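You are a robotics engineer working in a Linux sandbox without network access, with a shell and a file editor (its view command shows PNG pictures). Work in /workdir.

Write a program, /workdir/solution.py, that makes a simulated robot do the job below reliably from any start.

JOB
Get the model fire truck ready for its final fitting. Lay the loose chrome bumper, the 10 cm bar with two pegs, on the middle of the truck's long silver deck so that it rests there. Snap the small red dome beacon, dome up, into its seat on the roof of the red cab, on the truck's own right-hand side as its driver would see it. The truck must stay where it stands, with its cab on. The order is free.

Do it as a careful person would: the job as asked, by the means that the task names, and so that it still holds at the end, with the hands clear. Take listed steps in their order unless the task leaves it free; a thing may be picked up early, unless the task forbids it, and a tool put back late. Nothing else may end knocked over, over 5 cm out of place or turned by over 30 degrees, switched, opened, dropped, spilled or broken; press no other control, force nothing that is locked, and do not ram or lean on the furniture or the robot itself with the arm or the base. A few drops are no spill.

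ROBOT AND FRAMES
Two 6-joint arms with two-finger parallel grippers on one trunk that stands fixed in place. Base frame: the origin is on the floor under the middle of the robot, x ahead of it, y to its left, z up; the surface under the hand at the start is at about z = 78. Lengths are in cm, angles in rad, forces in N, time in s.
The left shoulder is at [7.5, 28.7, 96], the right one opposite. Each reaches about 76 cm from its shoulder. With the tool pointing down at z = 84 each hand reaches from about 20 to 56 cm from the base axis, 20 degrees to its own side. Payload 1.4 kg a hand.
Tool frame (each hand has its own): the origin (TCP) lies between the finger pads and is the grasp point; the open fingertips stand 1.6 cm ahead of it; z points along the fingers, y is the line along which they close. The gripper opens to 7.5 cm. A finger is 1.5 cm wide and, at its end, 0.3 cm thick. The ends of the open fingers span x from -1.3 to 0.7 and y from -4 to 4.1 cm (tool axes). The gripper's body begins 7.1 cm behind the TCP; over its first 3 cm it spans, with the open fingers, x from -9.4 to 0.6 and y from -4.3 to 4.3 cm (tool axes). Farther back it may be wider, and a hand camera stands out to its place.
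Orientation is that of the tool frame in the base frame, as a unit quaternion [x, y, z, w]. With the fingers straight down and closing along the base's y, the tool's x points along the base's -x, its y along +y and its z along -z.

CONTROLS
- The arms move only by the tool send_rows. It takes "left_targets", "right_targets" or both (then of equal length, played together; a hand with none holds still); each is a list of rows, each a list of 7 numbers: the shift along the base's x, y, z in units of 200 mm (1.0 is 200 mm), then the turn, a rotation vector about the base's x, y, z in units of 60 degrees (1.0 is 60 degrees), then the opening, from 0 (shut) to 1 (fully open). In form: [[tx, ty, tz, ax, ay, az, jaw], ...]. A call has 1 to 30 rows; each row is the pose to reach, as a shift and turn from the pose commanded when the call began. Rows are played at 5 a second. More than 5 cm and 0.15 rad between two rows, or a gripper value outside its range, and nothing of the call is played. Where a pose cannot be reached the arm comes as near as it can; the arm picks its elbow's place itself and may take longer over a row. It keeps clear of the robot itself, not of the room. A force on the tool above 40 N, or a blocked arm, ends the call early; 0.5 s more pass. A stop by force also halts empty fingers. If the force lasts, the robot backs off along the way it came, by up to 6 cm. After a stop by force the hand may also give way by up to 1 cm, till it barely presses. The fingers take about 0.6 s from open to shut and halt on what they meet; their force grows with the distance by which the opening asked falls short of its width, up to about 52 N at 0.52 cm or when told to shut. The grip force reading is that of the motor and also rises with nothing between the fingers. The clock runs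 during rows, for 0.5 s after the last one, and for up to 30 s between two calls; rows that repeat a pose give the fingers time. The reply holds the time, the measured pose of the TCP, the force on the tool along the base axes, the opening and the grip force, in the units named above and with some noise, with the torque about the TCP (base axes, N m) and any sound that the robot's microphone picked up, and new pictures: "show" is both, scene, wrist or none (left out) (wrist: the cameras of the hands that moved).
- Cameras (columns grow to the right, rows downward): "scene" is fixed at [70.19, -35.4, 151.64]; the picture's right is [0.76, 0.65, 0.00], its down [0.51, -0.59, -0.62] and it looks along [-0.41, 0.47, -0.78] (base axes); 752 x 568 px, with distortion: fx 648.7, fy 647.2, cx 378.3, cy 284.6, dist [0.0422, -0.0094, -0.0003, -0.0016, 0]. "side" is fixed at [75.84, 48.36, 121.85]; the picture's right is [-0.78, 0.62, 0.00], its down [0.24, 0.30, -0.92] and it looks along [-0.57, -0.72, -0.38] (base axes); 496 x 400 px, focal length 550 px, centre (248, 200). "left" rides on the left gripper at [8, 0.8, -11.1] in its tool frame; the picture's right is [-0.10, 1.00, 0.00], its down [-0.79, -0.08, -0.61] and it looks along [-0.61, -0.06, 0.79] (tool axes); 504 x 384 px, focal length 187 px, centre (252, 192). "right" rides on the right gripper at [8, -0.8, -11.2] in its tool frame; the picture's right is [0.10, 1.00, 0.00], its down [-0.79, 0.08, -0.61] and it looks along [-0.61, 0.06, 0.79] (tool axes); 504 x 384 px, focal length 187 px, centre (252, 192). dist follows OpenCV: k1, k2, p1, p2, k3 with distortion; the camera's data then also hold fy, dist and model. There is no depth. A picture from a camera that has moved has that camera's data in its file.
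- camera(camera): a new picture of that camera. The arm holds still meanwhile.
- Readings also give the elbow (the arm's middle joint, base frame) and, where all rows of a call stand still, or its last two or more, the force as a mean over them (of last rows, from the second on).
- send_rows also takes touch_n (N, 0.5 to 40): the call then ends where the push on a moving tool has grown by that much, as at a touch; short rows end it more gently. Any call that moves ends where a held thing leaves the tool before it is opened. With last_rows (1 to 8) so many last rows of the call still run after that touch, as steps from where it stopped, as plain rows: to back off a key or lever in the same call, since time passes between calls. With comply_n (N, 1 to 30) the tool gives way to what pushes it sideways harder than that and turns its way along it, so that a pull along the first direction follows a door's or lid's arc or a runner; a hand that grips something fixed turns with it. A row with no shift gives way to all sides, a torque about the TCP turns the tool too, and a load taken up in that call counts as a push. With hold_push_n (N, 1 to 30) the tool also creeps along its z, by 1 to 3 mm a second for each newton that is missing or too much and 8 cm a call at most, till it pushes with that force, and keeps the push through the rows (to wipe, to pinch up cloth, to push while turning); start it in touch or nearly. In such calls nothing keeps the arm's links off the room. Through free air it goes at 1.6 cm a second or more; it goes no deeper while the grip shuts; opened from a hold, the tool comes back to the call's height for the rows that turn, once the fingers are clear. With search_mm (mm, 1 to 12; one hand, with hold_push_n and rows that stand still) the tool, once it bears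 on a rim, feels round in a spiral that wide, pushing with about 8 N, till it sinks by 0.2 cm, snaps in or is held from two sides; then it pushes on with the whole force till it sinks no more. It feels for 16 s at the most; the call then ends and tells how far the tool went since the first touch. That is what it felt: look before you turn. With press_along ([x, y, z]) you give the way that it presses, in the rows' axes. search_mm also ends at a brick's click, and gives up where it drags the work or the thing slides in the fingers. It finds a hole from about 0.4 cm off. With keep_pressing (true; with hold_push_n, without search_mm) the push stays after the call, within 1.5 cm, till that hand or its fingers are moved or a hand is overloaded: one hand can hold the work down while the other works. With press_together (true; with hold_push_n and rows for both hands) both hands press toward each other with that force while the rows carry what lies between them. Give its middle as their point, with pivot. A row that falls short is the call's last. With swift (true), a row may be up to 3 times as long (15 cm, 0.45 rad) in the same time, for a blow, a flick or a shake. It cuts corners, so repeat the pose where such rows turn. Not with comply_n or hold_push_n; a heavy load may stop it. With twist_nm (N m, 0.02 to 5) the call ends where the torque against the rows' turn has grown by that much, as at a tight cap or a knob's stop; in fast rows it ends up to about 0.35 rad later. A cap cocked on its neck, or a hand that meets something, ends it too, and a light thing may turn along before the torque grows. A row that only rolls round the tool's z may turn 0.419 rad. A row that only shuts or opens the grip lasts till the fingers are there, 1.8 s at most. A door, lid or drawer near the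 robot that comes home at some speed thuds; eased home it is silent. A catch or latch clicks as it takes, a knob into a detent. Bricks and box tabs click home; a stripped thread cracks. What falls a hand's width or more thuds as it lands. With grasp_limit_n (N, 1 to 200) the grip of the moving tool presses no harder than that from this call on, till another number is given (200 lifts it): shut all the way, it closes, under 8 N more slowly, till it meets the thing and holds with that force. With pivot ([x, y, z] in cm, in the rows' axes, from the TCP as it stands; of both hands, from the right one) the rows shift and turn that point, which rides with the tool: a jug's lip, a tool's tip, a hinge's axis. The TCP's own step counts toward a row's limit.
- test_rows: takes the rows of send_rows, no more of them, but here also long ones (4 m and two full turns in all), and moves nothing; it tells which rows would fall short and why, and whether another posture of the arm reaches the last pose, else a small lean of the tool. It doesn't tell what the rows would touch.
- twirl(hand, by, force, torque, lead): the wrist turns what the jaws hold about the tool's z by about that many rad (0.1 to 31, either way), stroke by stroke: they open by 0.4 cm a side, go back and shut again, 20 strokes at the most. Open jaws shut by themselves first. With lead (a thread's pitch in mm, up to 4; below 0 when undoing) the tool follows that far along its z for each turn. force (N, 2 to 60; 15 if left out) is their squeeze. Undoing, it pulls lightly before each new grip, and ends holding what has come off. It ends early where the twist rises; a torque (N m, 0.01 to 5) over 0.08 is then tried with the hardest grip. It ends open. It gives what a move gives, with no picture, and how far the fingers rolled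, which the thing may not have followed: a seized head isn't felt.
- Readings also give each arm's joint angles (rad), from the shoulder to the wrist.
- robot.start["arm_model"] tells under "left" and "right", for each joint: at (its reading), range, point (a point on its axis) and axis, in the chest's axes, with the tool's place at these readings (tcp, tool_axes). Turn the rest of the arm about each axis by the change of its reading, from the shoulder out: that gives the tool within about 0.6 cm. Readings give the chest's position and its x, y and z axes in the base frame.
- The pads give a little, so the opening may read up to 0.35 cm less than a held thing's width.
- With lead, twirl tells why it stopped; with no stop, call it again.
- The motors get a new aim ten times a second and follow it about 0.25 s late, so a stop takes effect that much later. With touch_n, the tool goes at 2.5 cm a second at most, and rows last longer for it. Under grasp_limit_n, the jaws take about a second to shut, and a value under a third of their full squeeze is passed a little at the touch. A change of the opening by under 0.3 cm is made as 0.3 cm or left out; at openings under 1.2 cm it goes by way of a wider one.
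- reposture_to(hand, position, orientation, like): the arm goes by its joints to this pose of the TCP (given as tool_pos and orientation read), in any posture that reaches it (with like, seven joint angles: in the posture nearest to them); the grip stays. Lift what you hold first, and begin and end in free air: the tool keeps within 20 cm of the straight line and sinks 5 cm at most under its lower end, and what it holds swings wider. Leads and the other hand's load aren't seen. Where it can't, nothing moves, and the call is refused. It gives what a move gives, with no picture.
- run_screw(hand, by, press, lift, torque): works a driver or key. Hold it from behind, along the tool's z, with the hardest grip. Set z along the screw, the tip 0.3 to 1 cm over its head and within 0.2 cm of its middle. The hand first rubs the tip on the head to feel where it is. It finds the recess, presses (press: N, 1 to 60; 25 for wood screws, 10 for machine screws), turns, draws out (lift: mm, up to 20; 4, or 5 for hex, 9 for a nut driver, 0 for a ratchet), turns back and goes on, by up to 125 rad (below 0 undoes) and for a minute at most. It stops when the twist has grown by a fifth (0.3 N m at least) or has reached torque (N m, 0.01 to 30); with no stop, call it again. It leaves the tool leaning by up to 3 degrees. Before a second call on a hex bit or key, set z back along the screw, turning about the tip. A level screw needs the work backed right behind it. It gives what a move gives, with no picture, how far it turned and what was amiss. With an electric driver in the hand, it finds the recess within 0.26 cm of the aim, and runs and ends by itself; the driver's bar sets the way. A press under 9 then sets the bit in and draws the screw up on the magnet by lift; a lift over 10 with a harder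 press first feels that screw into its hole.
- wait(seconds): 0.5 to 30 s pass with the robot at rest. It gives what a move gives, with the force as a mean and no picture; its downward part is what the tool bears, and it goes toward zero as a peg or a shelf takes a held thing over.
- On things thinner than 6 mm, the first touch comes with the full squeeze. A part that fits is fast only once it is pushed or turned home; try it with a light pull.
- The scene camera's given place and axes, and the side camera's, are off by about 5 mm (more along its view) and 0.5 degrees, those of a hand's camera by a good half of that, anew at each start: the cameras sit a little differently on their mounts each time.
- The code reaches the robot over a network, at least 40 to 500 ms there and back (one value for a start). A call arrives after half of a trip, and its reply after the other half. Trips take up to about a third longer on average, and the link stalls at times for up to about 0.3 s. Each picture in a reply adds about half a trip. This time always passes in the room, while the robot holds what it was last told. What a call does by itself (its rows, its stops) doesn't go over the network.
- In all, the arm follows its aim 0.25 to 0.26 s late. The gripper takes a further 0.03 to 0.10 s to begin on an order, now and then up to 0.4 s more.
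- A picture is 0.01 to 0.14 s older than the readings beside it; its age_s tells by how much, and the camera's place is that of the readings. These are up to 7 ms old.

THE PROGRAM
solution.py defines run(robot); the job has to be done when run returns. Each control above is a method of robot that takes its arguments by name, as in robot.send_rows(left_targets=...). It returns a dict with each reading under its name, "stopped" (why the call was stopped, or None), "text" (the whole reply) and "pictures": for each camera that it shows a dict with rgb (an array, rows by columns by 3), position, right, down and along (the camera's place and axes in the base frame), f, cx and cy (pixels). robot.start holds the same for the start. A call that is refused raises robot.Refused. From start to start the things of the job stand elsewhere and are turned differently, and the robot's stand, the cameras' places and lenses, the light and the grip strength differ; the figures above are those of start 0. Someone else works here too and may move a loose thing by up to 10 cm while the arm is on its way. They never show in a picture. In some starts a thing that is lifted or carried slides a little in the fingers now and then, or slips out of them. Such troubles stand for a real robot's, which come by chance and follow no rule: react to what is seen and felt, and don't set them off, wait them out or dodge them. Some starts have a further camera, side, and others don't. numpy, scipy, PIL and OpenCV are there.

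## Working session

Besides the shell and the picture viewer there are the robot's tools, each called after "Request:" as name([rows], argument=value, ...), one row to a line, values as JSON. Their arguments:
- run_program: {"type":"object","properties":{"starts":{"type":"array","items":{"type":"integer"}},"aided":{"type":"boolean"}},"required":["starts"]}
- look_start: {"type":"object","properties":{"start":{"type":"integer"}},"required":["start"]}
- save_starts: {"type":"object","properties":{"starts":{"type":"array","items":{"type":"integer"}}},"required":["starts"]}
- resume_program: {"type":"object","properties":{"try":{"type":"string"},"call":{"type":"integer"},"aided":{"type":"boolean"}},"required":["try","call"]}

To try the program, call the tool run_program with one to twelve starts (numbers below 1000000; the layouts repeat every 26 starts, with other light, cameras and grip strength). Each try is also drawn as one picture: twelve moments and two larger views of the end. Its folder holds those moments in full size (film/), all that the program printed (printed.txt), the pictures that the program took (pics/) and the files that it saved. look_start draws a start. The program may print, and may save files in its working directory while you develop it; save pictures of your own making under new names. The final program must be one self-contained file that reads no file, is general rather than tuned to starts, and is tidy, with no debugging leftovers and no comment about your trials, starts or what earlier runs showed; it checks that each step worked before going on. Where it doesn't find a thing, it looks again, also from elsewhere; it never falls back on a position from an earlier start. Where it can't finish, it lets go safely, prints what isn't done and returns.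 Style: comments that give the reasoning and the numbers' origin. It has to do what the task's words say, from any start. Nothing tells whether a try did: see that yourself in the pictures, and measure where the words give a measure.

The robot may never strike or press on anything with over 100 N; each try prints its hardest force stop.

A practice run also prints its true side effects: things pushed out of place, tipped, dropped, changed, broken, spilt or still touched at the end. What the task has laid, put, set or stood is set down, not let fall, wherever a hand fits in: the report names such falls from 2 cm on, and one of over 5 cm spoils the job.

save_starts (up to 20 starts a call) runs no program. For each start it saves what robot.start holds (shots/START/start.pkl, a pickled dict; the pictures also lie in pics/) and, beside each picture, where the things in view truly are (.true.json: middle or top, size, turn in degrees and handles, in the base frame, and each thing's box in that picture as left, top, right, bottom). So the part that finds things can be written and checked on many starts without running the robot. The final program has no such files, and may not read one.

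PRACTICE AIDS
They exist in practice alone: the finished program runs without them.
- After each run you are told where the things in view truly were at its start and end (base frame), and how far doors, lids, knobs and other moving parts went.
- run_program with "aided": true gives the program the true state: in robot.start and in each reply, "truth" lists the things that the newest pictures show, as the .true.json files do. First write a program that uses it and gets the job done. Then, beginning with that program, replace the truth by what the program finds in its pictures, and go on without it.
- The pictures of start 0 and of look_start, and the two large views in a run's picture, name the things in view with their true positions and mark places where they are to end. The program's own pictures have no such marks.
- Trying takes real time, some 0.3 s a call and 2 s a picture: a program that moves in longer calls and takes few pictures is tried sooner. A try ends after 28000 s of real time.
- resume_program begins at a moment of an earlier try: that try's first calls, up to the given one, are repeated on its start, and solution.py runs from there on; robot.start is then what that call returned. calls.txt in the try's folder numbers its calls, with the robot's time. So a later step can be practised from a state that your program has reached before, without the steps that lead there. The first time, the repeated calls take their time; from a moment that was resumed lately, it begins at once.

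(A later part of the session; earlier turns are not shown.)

```bash
cd /workdir/dev/src; wc -l *; cat a_head.py b_vis.py
```

```text
   66 a_head.py
  236 b_vis.py
   90 c_find.py
  261 d_arm.py
  399 e_job.py
   36 z_dev.py
 1088 total
"""Lay the chrome bumper on the fire truck's deck and snap the beacon into the cab's roof.

The arms' readings are off by millimetres and degrees, so the hand cameras measure each hand
against the truck itself. All places are in cm in the truck's frame: the origin on the floor
under the cab's middle, y the way the truck drives, x to its driver's right, z up.
"""
import copy
import itertools

import cv2
import numpy as np
from scipy.spatial.transform import Rotation

UP = np.array([0.0, 0.0, 1.0])
TABLE = 78.0

# The truck's measures, taken from pictures of the model.
DECK_Z, DECK_HALF, DECK_REAR, DECK_FRONT, DECK_PLATE = 83.8, 4.83, -39.2, -7.35, 0.2
LEDGE_X, LEDGE_Z, LEDGE_REAR = -4.6, 84.7, -27.6  # a step along the deck's left side
DECK_MIDDLE = np.array([0.2, -18.6, DECK_Z])       # of the free stretch beside that step
SEAT = np.array([2.6, 0.4, 87.35])                 # the front boss on the roof's right side
# The roof is a convex cap: rings of (height, half width, y where the round front begins, front).
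ROOF_RINGS, ROOF_REAR = ((86.5, 3.89, 1.9, 3.92), (87.15, 3.28, 1.7, 3.4), (87.5, 1.5, 0.5, 1.8)), -4.45
TRUCK_BOXES = np.array([
    [[-4.0, -4.5, TABLE], [4.0, 4.2, 87.5]],       # cab
    [[-5.0, -7.4, TABLE], [5.0, 5.6, 84.0]],       # bonnet and mudguards
    [[-5.0, -40.4, TABLE], [5.0, -7.3, DECK_Z]],   # body
    [[-4.6, -27.7, TABLE], [-2.4, -7.3, LEDGE_Z]],  # step
    [[-2.1, -10.5, TABLE], [2.1, -7.0, 86.5]]])    # boom rest

# The bumper in its own frame: the origin under the bar's middle, x the way the pegs point.
BAR_HEIGHT, BAR_WIDTH, BAR_HALF = 0.95, 1.55, 4.8
STRIP_HALF = np.array([0.54, 2.85])                # the cream strip on top of the bar
PEG_Y, PEG_Z, PEG_END = 1.2, 0.4, 2.75

# The beacon: a red dome on a chrome rim with a peg below; heights above the peg's end.
DOME_WIDTH, DOME_Z = 0.75, 0.8

# A finger's outline as its hand's camera sees it: (tool x, thickness outward from the pad, tool z).
FINGER = np.array([[-2.78, 0, -1.5], [-0.46, 0, 1.6], [0.59, 0, 1.6], [0.59, 0.29, 1.6],
                   [0.66, 0.74, -1.16], [0.66, 1.3, -2.5]])
FULL_OPEN = 7.5


class Trouble(Exception):
    """A step did not work; the text says which."""


def turn(vector):
    return Rotation.from_rotvec(vector).as_matrix()


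def turn_between(start, end):
    return Rotation.from_matrix(end @ start.T).as_rotvec()


def attitude(yaw, pitch=0.0, roll=0.0):
    """Tool axes from degrees. All zero: fingers down, closing along y, the camera on the -x side.
    Pitch leans the fingers away from the camera, roll leans them along their closing line."""
    return Rotation.from_euler("ZYX", [yaw, -pitch, roll], degrees=True).as_matrix() @ np.diag([-1, 1, -1])


def length(vectors):
    return np.linalg.norm(vectors, axis=-1)


# ---------------------------------------------------------------- pictures

class View:
    """A picture, freed of distortion, with its camera's place and axes in some frame."""

    def __init__(self, picture):
        self.focal = np.array([picture["f"], picture.get("fy", picture["f"])])
        self.centre = np.array([picture["cx"], picture["cy"]]) - 0.5  # in pixel indices
        rgb = picture["rgb"]
        if "dist" in picture:
            lens = np.diag([*self.focal, 1.0])
            lens[:2, 2] = self.centre
            rgb = cv2.undistort(rgb, lens, np.array(picture["dist"], float))
        self.place = np.array(picture["position"], float)
        axes = np.transpose([picture["right"], picture["down"], picture["along"]])
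        self.axes = Rotation.from_matrix(axes).as_matrix()
        self.red, self.green, self.blue = cv2.split(cv2.GaussianBlur(rgb.astype(np.float32), (0, 0), 0.6))
        # Independent of the brightness: about 0.1 on wood and 0.6 on red paint.
        self.redness = (self.red - self.green) / (self.red + self.green + self.blue + 30)
        self.clear = np.ones(rgb.shape[:2], np.float32)  # 0 where the own gripper is in the way

    def carried(self, axes, shift):
        """The same picture with the camera turned about the origin, then shifted."""
        other = copy.copy(self)
        other.place, other.axes = axes @ self.place + shift, axes @ self.axes
        return other

    def inside(self, axes, origin):
        """The same picture in the frame that has these axes and this origin."""
        return self.carried(axes.T, -axes.T @ origin)

    def project(self, points):
        seen = (points - self.place) @ self.axes
        return seen[..., :2] / np.maximum(seen[..., 2:], 0.01) * self.focal + self.centre

    def ray(self, pixel):
        return self.axes @ np.r_[(pixel - self.centre) / self.focal, 1.0]

    def on_level(self, pixel, z):
        ray = self.ray(pixel)
        return self.place + ray * (z - self.place[2]) / ray[2]

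    def read(self, image, pixels, quality=cv2.INTER_LINEAR):
        """The image's values at a two-dimensional array of pixels; 0 outside the picture."""
        return cv2.remap(image, np.clip(pixels, -9, 9999).astype(np.float32), None, quality)

    def sees(self, pixels):
        return self.read(self.clear, pixels) > 0.99

    def behind_truck(self, points, margin):
        """Which points the truck, grown by the margin, hides or contains."""
        hidden = np.zeros(points.shape[:-1], bool)
        for low, high in TRUCK_BOXES:
            ends = [(side - self.place) / (points - self.place + 1e-9) for side in (low - margin, high + margin)]
            enter, leave = np.minimum(*ends).max(-1), np.maximum(*ends).min(-1)
            hidden |= (enter < leave) & (enter < 1) & (leave > 0)
        return hidden


def level_grid(centre, half, step, yaw=0.0):
    """Points on a level square; the first index runs along its x, the second along its y."""
    ticks = np.arange(-round(half / step), round(half / step) + 1) * step
    x, y = np.meshgrid(ticks, ticks, indexing="ij")
    return np.stack([x, y, np.zeros_like(x)], -1) @ turn(UP * yaw).T + centre


def box_mean(image, step, x, y):
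    """For each cell of a level grid, the mean over the box that spans x and y (cm) from it."""
    reach = int(np.ceil(np.abs([*x, *y]).max() / step))
    cells = np.arange(-reach, reach + 1) * step
    across, along = (np.clip(np.minimum(cells - low, high - cells) / step + 0.5, 0, 1) for low, high in (x, y))
    return cv2.sepFilter2D(image, -1, along / along.sum(), across / across.sum(), borderType=cv2.BORDER_CONSTANT)


def outline(view, corners, spacing):
    """Points along a chain of corners, and the normals of their picture. They point outward
    where the chain runs clockwise in the picture."""
    run = np.r_[0, np.cumsum(length(np.diff(corners, axis=0)))]
    stations = np.arange(spacing / 2, run[-1], spacing)
    points, ahead = (np.column_stack([np.interp(s, run, c) for c in corners.T]) for s in (stations, stations + 0.01))
    step = view.project(ahead) - view.project(points)
    return points, np.column_stack([step[:, 1], -step[:, 0]]) / (length(step)[:, None] + 1e-9)


def find_edges(view, image, points, normals, reach):
    """Where, within reach (px) along each normal, the image falls most steeply.
    Gives the pixels, which of them could be seen and which of them are real edges."""
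    pixels = view.project(points)
    offsets = np.arange(-reach - 1, reach + 1.1, 0.5)
    lines = pixels[:, None] + offsets[None, :, None] * normals[:, None]
    values = view.read(image, lines, cv2.INTER_CUBIC)
    fall, offsets = values[:, :-2] - values[:, 2:], offsets[1:-1]
    best = 1 + np.argmax((fall * np.exp(-0.5 * (offsets / reach) ** 2))[:, 1:-1], axis=1)
    before, peak, after = (fall[np.arange(len(best)), best + k] for k in (-1, 0, 1))
    between = np.clip(0.5 * (before - after) / np.minimum(before - 2 * peak + after, -1e-3), -1, 1)
    seen = view.sees(lines).all(axis=1)
    # 8 grey levels a pixel stand well above the cameras' grain.
    return pixels + (offsets[best] + 0.5 * between)[:, None] * normals, seen, seen & (peak > 8)


def nudged(view, pivot, by):
    """The view with its camera shifted by by[:3] and turned about the pivot by by[3:]."""
    axes = turn(by[3:])
    return view.carried(axes, pivot - axes @ pivot + by[:3])


def fit_edges(view, outlines, pivot, slack, reaches, guess=np.zeros(6)):
    """Move the camera till the model's outlines lie on the picture's edges.

    outlines(view) lists (image, points, normals), each image being high inside. slack is how far
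    the camera may be off: three shifts (cm) and three turns about the pivot (rad); guess is in
    units of it. Gives the moved view and, for each outline, how many of its points could be seen
    and how many of them fit within a pixel."""
    by = guess.copy()
    for reach in reaches:
        now = nudged(view, pivot, by * slack)
        parts = [(points, normals, *find_edges(now, image, points, normals, reach))
                 for image, points, normals in outlines(now)]
        points, normals, edges, _, real = map(np.concatenate, zip(*parts))

        def misses(by):
            return ((nudged(view, pivot, by * slack).project(points[real]) - edges[real]) * normals[real]).sum(axis=1)

        slopes = np.column_stack([(misses(by + 0.01 * unit) - misses(by)) / 0.01 for unit in np.eye(6)])
        for _ in range(3):
            miss = misses(by)
            weighted = slopes.T / (1 + (miss / (0.3 * reach)) ** 2)  # stray edges count little
            by -= np.linalg.solve(weighted @ slopes + np.eye(6), weighted @ miss + by)
    now = nudged(view, pivot, by * slack)
    return now, [(seen.sum(), (real & (np.abs(((now.project(points) - edges) * normals).sum(axis=1)) < 1)).sum())
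                 for points, normals, edges, seen, real in parts]


# ---------------------------------------------------------------- the truck

def roof_points():
    """First the arch at the cab's open back, from left to right, then the rings' round fronts."""
    arch = sorted((side * half, ROOF_REAR, z) for z, half, _, _ in ROOF_RINGS for side in (-1, 1))
    fronts = [(half * np.cos(angle), start + (front - start) * np.sin(angle), z)
              for z, half, start, front in ROOF_RINGS for angle in np.linspace(0, np.pi, 25)]
    return np.array(arch + fronts)


ROOF = roof_points()


def truck_outlines(view):
    """The red roof's silhouette and the silver deck's rim, which stands out in the blue channel."""
    hull = cv2.convexHull(view.project(ROOF).astype(np.float32), returnPoints=False)[:, 0]
    chain = []
    for here, there in zip(hull, np.roll(hull, -1)):  # across the back, follow the arch
        chain += range(here, there, np.sign(there - here)) if max(here, there) < 2 * len(ROOF_RINGS) else [here]
    roof = outline(view, ROOF[chain + chain[:1]], 0.25)

    def edge(side, start, end, *others):
        """Of the plate's upper and lower edge and the others, the outermost as the camera sees it."""
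        x, z = max([(side * DECK_HALF, DECK_Z), (side * DECK_HALF, DECK_Z - DECK_PLATE), *others],
                   key=lambda at: side * (at[0] - view.place[0]) / (view.place[2] - at[1]))
        return [x, start, z], [x, end, z]

    rim = outline(view, np.array([*edge(1, DECK_FRONT, DECK_REAR), *edge(-1, DECK_REAR, LEDGE_REAR)]), 0.6)
    ledge = outline(view, np.array(edge(-1, LEDGE_REAR, DECK_FRONT, (LEDGE_X, LEDGE_Z))), 0.6)
    return [(view.red - view.green, *roof), (view.blue, *map(np.vstack, zip(rim, ledge)))]


def find_truck(view):
    """Search a view in the base frame for a silver oblong with a red roof ahead of it.
    Gives the score (1 for a perfect match), the frame's origin and its yaw."""
    step, centre = 0.5, np.array([45.0, 0, 0])  # the middle of the arms' working range
    red = np.clip((view.redness - 0.25) / 0.2, 0, 1)
    # Silver is colourless and among the brightest things in the blue channel.
    silver = np.clip(1.5 * view.blue / np.percentile(view.blue, 90) - 0.5, 0, 1)
    silver *= np.clip((view.blue / (view.red + 1) - 0.55) / 0.15, 0, 1)

    def best_at(yaw):
        grid = level_grid(centre, 60, step, yaw)
        roof = view.read(red, view.project(grid + UP * ROOF_RINGS[1][0]))
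        deck = view.read(silver, view.project(grid + UP * DECK_Z))
        along = (DECK_REAR, DECK_FRONT)
        beside = np.maximum(*(box_mean(deck, step, x, along) for x in ((-7, -5.3), (5.3, 7))))
        behind = box_mean(deck, step, (-4.5, 4.5), (DECK_REAR - 3, DECK_REAR - 1))
        body = box_mean(deck, step, (-4.5, 4.5), along) - 0.7 * beside - 0.1 * behind
        cab = box_mean(roof, step, (-3.5, 3.5), (-4.2, 3.4)) - 0.3 * box_mean(roof, step, (-3.5, 3.5), (-7, -4.8))
        score = np.sqrt(np.maximum(body, 0) * np.maximum(cab, 0))
        cell = np.unravel_index(score.argmax(), score.shape)
        return score[cell], grid[cell], yaw

    rough = max(map(best_at, np.radians(np.arange(-180, 180, 6))), key=lambda found: found[0])
    return max(map(best_at, rough[2] + np.radians(np.arange(-4, 4.1, 1))), key=lambda found: found[0])


def align_with_truck(view, pivot, slack):
    """The view with its camera's true pose in the truck's frame, or None if the truck won't fit.

    A narrowing random search first finds a pose where the outlines part what is red or silver
    from what is not; that brings the edges within reach of the fine fit."""
    (_, *roof), (_, *deck) = truck_outlines(view)
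    # The cowl and the pillars are red too, but thin: opening the image leaves the roof alone.
    broad = cv2.morphologyEx(view.redness, cv2.MORPH_OPEN, cv2.getStructuringElement(cv2.MORPH_ELLIPSE, (9, 9)))
    parts = ((broad / 0.3, *roof), (np.log(view.blue + 20) / 0.5, *deck))
    chance, best = np.random.default_rng(0), np.zeros((30, 6))
    for spread, gap in ((1.0, 6), (0.5, 5), (0.25, 4), (0.12, 3), (0.06, 2.5)):
        tries = np.vstack([best, np.repeat(best, 40, axis=0) + spread * chance.standard_normal((1200, 6))])
        shifts, turns = (tries * slack)[:, None, :3], turn((tries * slack)[:, 3:])
        score = -0.5 * (tries ** 2).sum(axis=1)
        for image, points, normals in parts:
            image = cv2.GaussianBlur(image, (0, 0), gap / 2)
            pixels = view.project((points[::2] - pivot - shifts) @ turns + pivot)
            inner, outer = pixels - gap * normals[::2], pixels + gap * normals[::2]
            contrast = np.clip(view.read(image, inner) - view.read(image, outer), -1, 1)
            score += (contrast * view.sees(inner) * view.sees(outer)).sum(axis=1)
        best = tries[np.argsort(-score)[:30]]
    fitted, counts = fit_edges(view, truck_outlines, pivot, slack, (3, 3, 2, 2, 2, 2), best[0])
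    (roof_seen, roof_fits), (deck_seen, deck_fits) = counts
    # A true pose explains nearly all of the roof's outline, a false one about a third by chance.
    return fitted if roof_fits >= 0.55 * roof_seen and roof_fits + deck_fits >= 0.5 * max(roof_seen + deck_seen, 100) else None


def finger_outlines(view, width):
    """Both fingers' outlines in the tool's frame; they are darker than what lies behind."""
    finger = FINGER + [0, width / 2, 0]
    dark = -np.maximum(np.maximum(view.red, view.green), view.blue)
    return [(dark, *outline(view, chain, 0.2)) for chain in (finger, finger[::-1] * [1, -1, 1])]


def mask_gripper(view, width):
    """Mark the fingers and the body behind them in a view that is in the tool's frame."""
    view.clear = view.clear.copy()
    finger = np.vstack([FINGER, [[0.7, 3.2, -5.5], [-6.5, 0, -5.5]]]) + [0, width / 2, 0]
    body = np.array(list(itertools.product((-9.4, 0.6), (-5.5, 5.5), (-6.5, -10.0))))
    for part in (finger, finger * [1, -1, 1], body):
        hull = cv2.convexHull(view.project(part).round().astype(np.int32))
        cv2.fillConvexPoly(view.clear, hull, 0)
    view.clear = cv2.erode(view.clear, np.ones((3, 3)))
```

```bash
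cd /workdir/dev/src; cat c_find.py d_arm.py
```

```text
# ---------------------------------------------------------------- the loose parts

def find_bumper(view, centre, half, level):
    """Search a square of a level surface for the cream strip: an even, bright oblong that is
    darker all round and has chrome at both ends. Gives the score, the place and the yaw."""
    step = 0.2
    light = np.log(view.red + view.green + 40)
    x, y = STRIP_HALF
    middle = np.r_[centre[:2], level + BAR_HEIGHT]

    def best_at(yaw, middle, half):
        grid = level_grid(middle, half + 5, step, yaw)
        pixels = view.project(grid)
        image = view.read(light, pixels)
        body = (0.1 - x, x - 0.1), (0.1 - y, y - 0.1)
        strip = box_mean(image, step, *body)
        uneven = np.sqrt(np.maximum(box_mean(image ** 2, step, *body) - strip ** 2, 0))
        rises = np.array([strip - box_mean(image, step, *box) for box in (
            ((x + 0.1, x + 0.5), (-y, y)), ((-x - 0.5, -x - 0.1), (-y, y)),
            ((-x, x), (y + 0.1, y + 1.5)), ((-x, x), (-y - 1.5, -y - 0.1)))]).clip(max=0.8)
        score = 0.5 * rises.mean(axis=0) + rises.min(axis=0) - uneven
        whole = box_mean(view.sees(pixels).astype(np.float32), step, (-1, 1), (-y - 1, y + 1)) > 0.97
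        score[~whole | (length(grid - middle) > half)] = -1
        if level == TABLE:
            cells = score > 0
            score[cells] = np.where(view.behind_truck(grid[cells], 0.3), -1, score[cells])
        cell = np.unravel_index(score.argmax(), score.shape)
        return score[cell], grid[cell], yaw

    _, middle, yaw = max((best_at(yaw, middle, half) for yaw in np.radians(np.arange(0, 180, 9))), key=lambda f: f[0])
    score, middle, yaw = max((best_at(yaw + by, middle, 1) for by in np.radians(np.arange(-6, 7, 2))), key=lambda f: f[0])
    return score, middle - UP * BAR_HEIGHT, yaw


def measure_bumper(view, place, yaw):
    """From close by: the strip's edges give the bumper's place at the level of place, and the pegs
    tell its two long sides apart. Gives place and yaw, or None if the strip won't fit."""
    light = view.red + view.green
    cream = light - 1.2 * view.blue  # low on chrome, even where it gleams
    corners = np.column_stack([STRIP_HALF * [[1, 1], [1, -1], [-1, -1], [-1, 1], [1, 1]], np.full(5, BAR_HEIGHT)])
    fitted, [(seen, fits)] = fit_edges(view.inside(turn(UP * yaw), place), lambda v: [(cream, *outline(v, corners, 0.15))],
                                       np.zeros(3), np.array([0.3, 0.3, 0.2, 0.03, 0.03, 0.05]), (5, 4, 3, 2, 2))
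    if fits < 0.55 * max(seen, 60):
        return None
    axes = view.axes @ fitted.axes.T
    yaw = np.arctan2(axes[1, 0], axes[0, 0])
    place = view.on_level(fitted.project(BAR_HEIGHT * UP), place[2] + BAR_HEIGHT) - BAR_HEIGHT * UP

    def pegs(side):
        lines = np.array([[(side * x, y + aside, PEG_Z) for x in np.linspace(1.3, PEG_END - 0.2, 12) for y in (-PEG_Y, PEG_Y)]
                          for aside in (-0.4, 0, 0.4)])
        pixels = fitted.project(lines)
        left, middle, right = view.read(light, pixels)
        return (np.minimum(np.abs(middle - left), np.abs(middle - right)) * view.sees(pixels).all(axis=0)).mean()

    return place, yaw + (np.pi if pegs(-1) > pegs(1) else 0)


def find_beacons(view, centre, half):
    """Red spots of the dome's size that stand alone on the table within half of centre:
    a list of (score, place of the dome), the likeliest first."""
    step = 0.1
    grid = level_grid(np.r_[centre[:2], TABLE + DOME_Z], half + 1.5, step)
    pixels = view.project(grid)
    image = view.read(view.redness, pixels)
    spot = cv2.GaussianBlur(image, (0, 0), 0.18 / step)
    ring = cv2.circle(np.zeros((27, 27), np.uint8), (13, 13), 13, 1)  # 1.3 cm round the middle
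    score = spot - cv2.dilate(spot, ring)
    score[~view.sees(pixels) | (length((grid - centre)[..., :2]) > half)] = 0
    peaks = (score > 0.06) & (score == cv2.dilate(score, np.ones((15, 15))))
    peaks[peaks] = ~view.behind_truck(grid[peaks], 0.6)
    return sorted(zip(score[peaks], grid[peaks]), key=lambda found: -found[0])


def measure_dome(view, place, reach):
    """The middle pixel of the red spot within reach (cm) of place, or None if it is no dome."""
    zoom, scale = 4, view.focal[0] / ((place - view.place) @ view.axes[:, 2])  # px per cm there
    half = int((reach + DOME_WIDTH) * scale * zoom)
    pixels = view.project(place) + np.moveaxis(np.mgrid[-half:half + 1, -half:half + 1][::-1], 0, -1) / zoom
    red = view.read(view.redness, pixels, cv2.INTER_CUBIC) > 0.3  # halfway between wood and red paint
    spots = []
    for contour in cv2.findContours(red.astype(np.uint8), cv2.RETR_EXTERNAL, cv2.CHAIN_APPROX_NONE)[0]:
        moments = cv2.moments(cv2.convexHull(contour))  # the hull fills in the highlights
        width = 2 * np.sqrt(moments["m00"] / np.pi) / (scale * zoom)
        if 0.6 * DOME_WIDTH < width < 1.6 * DOME_WIDTH:
            spots.append(np.array([moments["m10"], moments["m01"]]) / moments["m00"] - half)
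    nearest = min(spots, key=length, default=None)
    return None if nearest is None else view.project(place) + nearest / zoom


# ---------------------------------------------------------------- the arms

# How far (rad) each joint trails its aim before friction lets it move, from the shoulder out.
DEAD_BAND = np.array([3, 13, 6, 5, 3, 6]) * 1e-3
STRAIGHT_ELBOW = 0.3  # rad: the arm is stretched at 0.24, and near that the hand can't be steered
TIP_Z, TIP_X = 1.6, (-0.46, 0.59)  # the fingers' end edge in the tool's frame


class Link:
    """The robot, with the newest of each reading."""

    def __init__(self, robot):
        self.robot, self.state = robot, dict(robot.start)

    def call(self, control, **arguments):
        reply = getattr(self.robot, control)(**arguments)
        self.state.update(reply)
        return reply

    def view(self, camera):
        return View(self.call("camera", camera=camera)["pictures"][camera])


class Arm:
    """One arm's kinematics and moves, by its readings and in the base frame. Moves are planned for
    the joints, since that is where the friction is."""

    def __init__(self, link, side):
        self.link, self.side = link, side
        model = link.state["arm_model"][side]
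        chest = Rotation.from_matrix(np.transpose(link.state["chest axes"])).as_matrix()
        origin = np.array(link.state["chest position"])
        self.used = length(model["axis"]) > 0.5  # six of the seven listed joints exist
        self.rest = np.array(model["at"])[self.used]
        self.low, self.high = np.array(model["range"])[self.used].T
        self.low[2] = STRAIGHT_ELBOW
        self.points = np.array(model["point"])[self.used] @ chest.T + origin
        self.axes = np.array(model["axis"])[self.used] @ chest.T
        self.axes /= length(self.axes)[:, None]
        self.rest_tcp = chest @ model["tcp"] + origin
        self.rest_axes = Rotation.from_matrix(chest @ np.transpose(model["tool_axes"])).as_matrix()
        self.aim = self.joints()  # what was last commanded, less the sag: rows count from it
        self.opening = FULL_OPEN

    def read(self, name):
        return np.array(self.link.state[f"{self.side}_{name}"])

    def joints(self):
        return self.read("joint angles")[self.used]

    def reading(self):
        return self.read("tool_pos"), Rotation.from_quat(self.read("orientation")).as_matrix()

    def forward(self, q, jacobian=False):
        steps = turn(self.axes * (q - self.rest)[:, None])
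        R, t = np.eye(3), np.zeros(3)
        points, axes = np.empty((6, 3)), np.empty((6, 3))
        for j in range(6):
            points[j], axes[j] = R @ self.points[j] + t, R @ self.axes[j]
            R = R @ steps[j]
            t = points[j] - R @ self.points[j]
        p, R = R @ self.rest_tcp + t, R @ self.rest_axes
        if jacobian:  # a radian counts as 20 cm, the length of the hand
            return p, R, np.vstack([np.cross(axes, p - points).T, 20 * axes.T])
        return p, R

    def inverse(self, p, R, margin):
        """The joints for a pose, keeping the margin (rad) from their limits, or None."""
        bearing, rest_bearing = (np.arctan2(*(to - self.points[0])[1::-1]) for to in (p, self.rest_tcp))
        swivel = (np.arctan2(-R[0, 1], R[1, 1]) - bearing + np.pi) % (2 * np.pi) - np.pi
        if abs(swivel) > self.high[5] + 0.4:
            return None
        q = np.array([self.rest[0] + bearing - rest_bearing, 1.0, 1.0, 1.0, np.pi / 2, swivel])
        last = np.inf
        for _ in range(30):
            q = np.clip(q, self.low + margin, self.high - margin)
            p_now, R_now, J = self.forward(q, True)
            error = np.r_[p - p_now, 20 * turn_between(R_now, R)]
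            if length(error) < 0.005:
                return q
            if length(error) > 0.97 * last:
                break
            last = length(error)
            step = np.linalg.solve(J.T @ J + 0.02 * np.eye(6), J.T @ error)
            q = q + step / max(1, np.abs(step).max() / 0.5)
        return None

    def shifted(self, q, shift):
        """Joints that shift the hand; its attitude is kept as far as the joints allow."""
        steps = int(np.ceil(length(shift) / 1.0))
        for _ in range(steps):
            J = self.forward(q, True)[2] * np.array([1, 1, 1, 0.1, 0.1, 0.1])[:, None]
            wanted = np.r_[np.divide(shift, steps), 0, 0, 0]
            q = np.clip(q + np.linalg.solve(J.T @ J + 0.5 * np.eye(6), J.T @ wanted), self.low, self.high)
        return q

    def send(self, aims, openings=None, **options):
        """Play joint aims as rows. Gives what was heard meanwhile."""
        openings = np.broadcast_to(self.opening if openings is None else openings, len(aims))
        self.opening, heard = openings[-1], ""
        for first in range(0, len(aims), 30):
            p0, R0 = self.forward(self.aim)
            rows = [[*((p - p0) / 20), *(turn_between(R0, R) / (np.pi / 3)), opening / FULL_OPEN]
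                    for (p, R), opening in zip(map(self.forward, aims[first:first + 30]), openings[first:])]
            reply = self.link.call("send_rows", **{f"{self.side}_targets": np.array(rows).tolist()}, **options)
            heard += "".join(line for line in reply["text"].split("\n") if line.startswith("heard"))
            self.aim = aims[first + len(rows) - 1]
            if reply["stopped"] or "out of reach" in reply["text"]:
                self.aim = self.joints()
                raise Trouble(f"the {self.side} arm was stopped: {reply['stopped'] or 'out of reach'}")
        return heard

    def set_opening(self, opening, rows=2, **options):
        return self.send([self.aim] * rows, opening, **options)

    def between(self, corners):
        """Joint waypoints through the corners, about 2 cm or 0.07 rad of the hand apart."""
        path = []
        for start, end in zip(corners, corners[1:]):
            J = self.forward((start + end) / 2, True)[2] @ (end - start)
            steps = int(np.ceil(max(length(J[:3]) / 2, length(J[3:]) / 20 / 0.07, np.abs(end - start).max() / 0.1)))
            path += [start + (end - start) * (k + 1) / steps for k in range(steps)]
        return path

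    def follow(self, path, openings=None):
        """Go along joint waypoints, each joint's aim leading by its dead band."""
        start = last = self.joints()
        lead, aims = self.aim - last, []
        for q in path + path[-1:]:
            moving = np.abs(q - last) > 4e-4
            lead = np.where(moving, np.sign(q - last) * DEAD_BAND, lead)
            last = np.where(moving, q, last)
            aims.append(last + lead)
        heard = self.send(aims, openings)
        q = self.joints()  # a joint that has moved trails by its dead band; the rest is sag
        self.aim = q + np.where(np.abs(q - start) > 0.02, lead, np.clip(self.aim - q, -1.5 * DEAD_BAND, 1.5 * DEAD_BAND))
        return heard

    def slide_in(self, aim, run_up=1.0, openings=None):
        """Come down onto an aim so that every joint is sliding, and always the same way round:
        friction then leaves the hand at the same place each time, within a millimetre. The wrist
        makes up for the sideways part; a run-up of 1 is about a centimetre high."""
        J = self.forward(aim, True)[2]
        way = np.array([3.5, 16, 10.5, 0, 0, 9]) * 1e-3 * run_up
        way[3:5] = np.linalg.lstsq(J[:2, 3:5], -J[:2] @ way, rcond=None)[0]
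        lead, rows = np.sign(way) * DEAD_BAND, 2 + round(run_up)
        back = self.between([self.aim, aim - way - lead])
        aims = back + back[-1:] + [aim + lead - way * k / rows for k in range(rows, -1, -1)] + [aim + lead, aim]
        if openings:  # wide on the way, narrow once there
            return self.send(aims + [aim], [openings[0]] * len(aims) + [openings[1]])
        return self.send(aims)


class Hand(Arm):
    """An arm as its camera measures it against the truck, in the truck's frame."""

    def __init__(self, link, side):
        super().__init__(link, side)
        self.frame, self.origin = np.eye(3), np.zeros(3)  # the truck's frame in the base frame
        self.twist, self.offset = np.eye(3), np.zeros(3)  # from the read pose to the true one
        self.mount = np.eye(3), np.zeros(3)               # from the camera's given seat to its true one
        self.own = None                                   # the newest picture, in the tool's frame
        self.load = np.zeros((0, 4))                      # balls for what it holds, as in shape()

    def true(self, p, R):
        return (p - self.origin) @ self.frame + self.offset, self.twist @ self.frame.T @ R

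    def pose(self):
        return self.true(*self.reading())

    def solve(self, p, R, margin=0.02):
        return self.inverse(self.frame @ (p - self.offset) + self.origin, self.frame @ self.twist.T @ R, margin)

    def moved(self, q, shift):
        return self.shifted(q, self.frame @ shift)

    def bearing(self, p):
        """The direction (degrees) in which a place lies from the shoulder."""
        x, y, _ = p - (self.points[0] - self.origin) @ self.frame
        return np.degrees(np.arctan2(y, x))

    def shape(self, opening):
        """Balls (tool x, y, z, radius) round the fingers, the body, the camera and the load."""
        balls = [(x, side * (opening / 2 + thick), z, 0) for side in (-1, 1)
                 for z, back, thick in ((TIP_Z, -0.5, 0.3), (-1.2, -2.6, 0.8), (-3, -4.2, 1.6), (-5, -6.5, 2.6))
                 for x in np.linspace(back, 0.6, 3)]
        balls += [(x, y, -7.1, 0) for x in np.linspace(-9.4, 0.6, 5) for y in (-4.3, 0, 4.3)]
        balls += [(3, 0, -13, 0.8), (6, 0, -13, 0.8), (8.6, 0.8 if self.side == "left" else -0.8, -11.9, 1.8)]
        return np.vstack([balls, self.load])

    def clearance(self, p, R, opening, table=True):
        balls = self.shape(opening)
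        points = balls[:, :3] @ R.T + p
        outside = np.maximum(np.maximum(TRUCK_BOXES[:, None, 0] - points, points - TRUCK_BOXES[:, None, 1]), 0)
        gaps = length(outside).min(axis=0)
        if table:  # 1.5 cm more for the loose parts on it
            gaps = np.minimum(gaps, points[:, 2] - TABLE - 1.5)
        return (gaps - balls[:, 3]).min()

    def travel(self, goal, opening=None):
        """Go to the joints of goal by the lowest way that keeps 2 cm off the truck and the table.
        Where the ends are nearer than that, the way must leave them steeply."""
        start = self.joints()
        widest = max(self.opening, opening or 0)
        ends = [self.true(*self.forward(q)) for q in (start, goal)]
        ends = [(p, self.clearance(p, R, widest)) for p, R in ends]
        for up, down in sorted(itertools.product((0, 3, 6, 9, 13), repeat=2), key=sum):
            path = self.between([start, self.moved(start, UP * up), self.moved(goal, UP * down), goal])
            if all(self.clearance(p, R, widest) > min(2.0, *(gap + 0.5 * length((p - end)[:2]) for end, gap in ends)) - 0.15
                   for p, R in (self.true(*self.forward(q)) for q in path)):
                return self.follow(path or [goal], opening)
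        raise Trouble(f"the {self.side} hand has no free way")

    def rise(self, height):
        q = self.joints()
        return self.follow([self.moved(q, UP * z) for z in np.linspace(0, height, 2 + int(height))[1:]])

    def parking(self):
        """Beside the robot, back from the table and clear of the other arm."""
        side = 1 if self.side == "left" else -1
        return self.inverse(np.array([23, side * 39, 100]), attitude(side * 25), 0.02)

    def look(self):
        own = self.link.view(self.side).inside(*self.reading()[::-1]).carried(*self.mount)
        mask_gripper(own, self.read("gripper_width"))
        self.own = own
        return self.placed()

    def placed(self):
        """The newest picture in the truck's frame."""
        return self.own.carried(*self.pose()[::-1])

    def sight_fingers(self, slack):
        """Correct the newest picture's camera, by up to slack (cm), by where it shows the fingers."""
        own, width = copy.copy(self.own), self.read("gripper_width")
        own.clear = np.ones_like(own.clear)
        reaches = (8, 6, 4, 3, 2, 2) if slack > 0.1 else (2, 2)
        fitted, counts = fit_edges(own, lambda view: finger_outlines(view, width), own.place,
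                                   np.repeat([slack, 0.003], 3), reaches)
        if any(fits < 0.6 * seen for seen, fits in counts):
            return False
        axes = fitted.axes @ own.axes.T
        self.mount = axes @ self.mount[0], axes @ (self.mount[1] - own.place) + fitted.place
        mask_gripper(fitted, width)
        self.own = fitted
        return True

    def sight_truck(self, afresh):
        """Correct the hand's pose by where the newest picture shows the truck, and give the picture
        with that pose. The readings' twist hardly changes, so only a fresh start takes it over."""
        p, R = self.pose()
        slack = np.array([1.2, 1.2, 0.7, 0.06, 0.06, 0.06] if afresh else [0.4, 0.4, 0.3, 0.015, 0.015, 0.015])
        fitted = align_with_truck(self.placed(), p, slack)
        if fitted is not None:
            axes = fitted.axes @ self.own.axes.T
            self.offset = self.offset + fitted.place - axes @ self.own.place - p
            if afresh:
                self.twist = axes @ R.T @ self.twist
        return fitted
```

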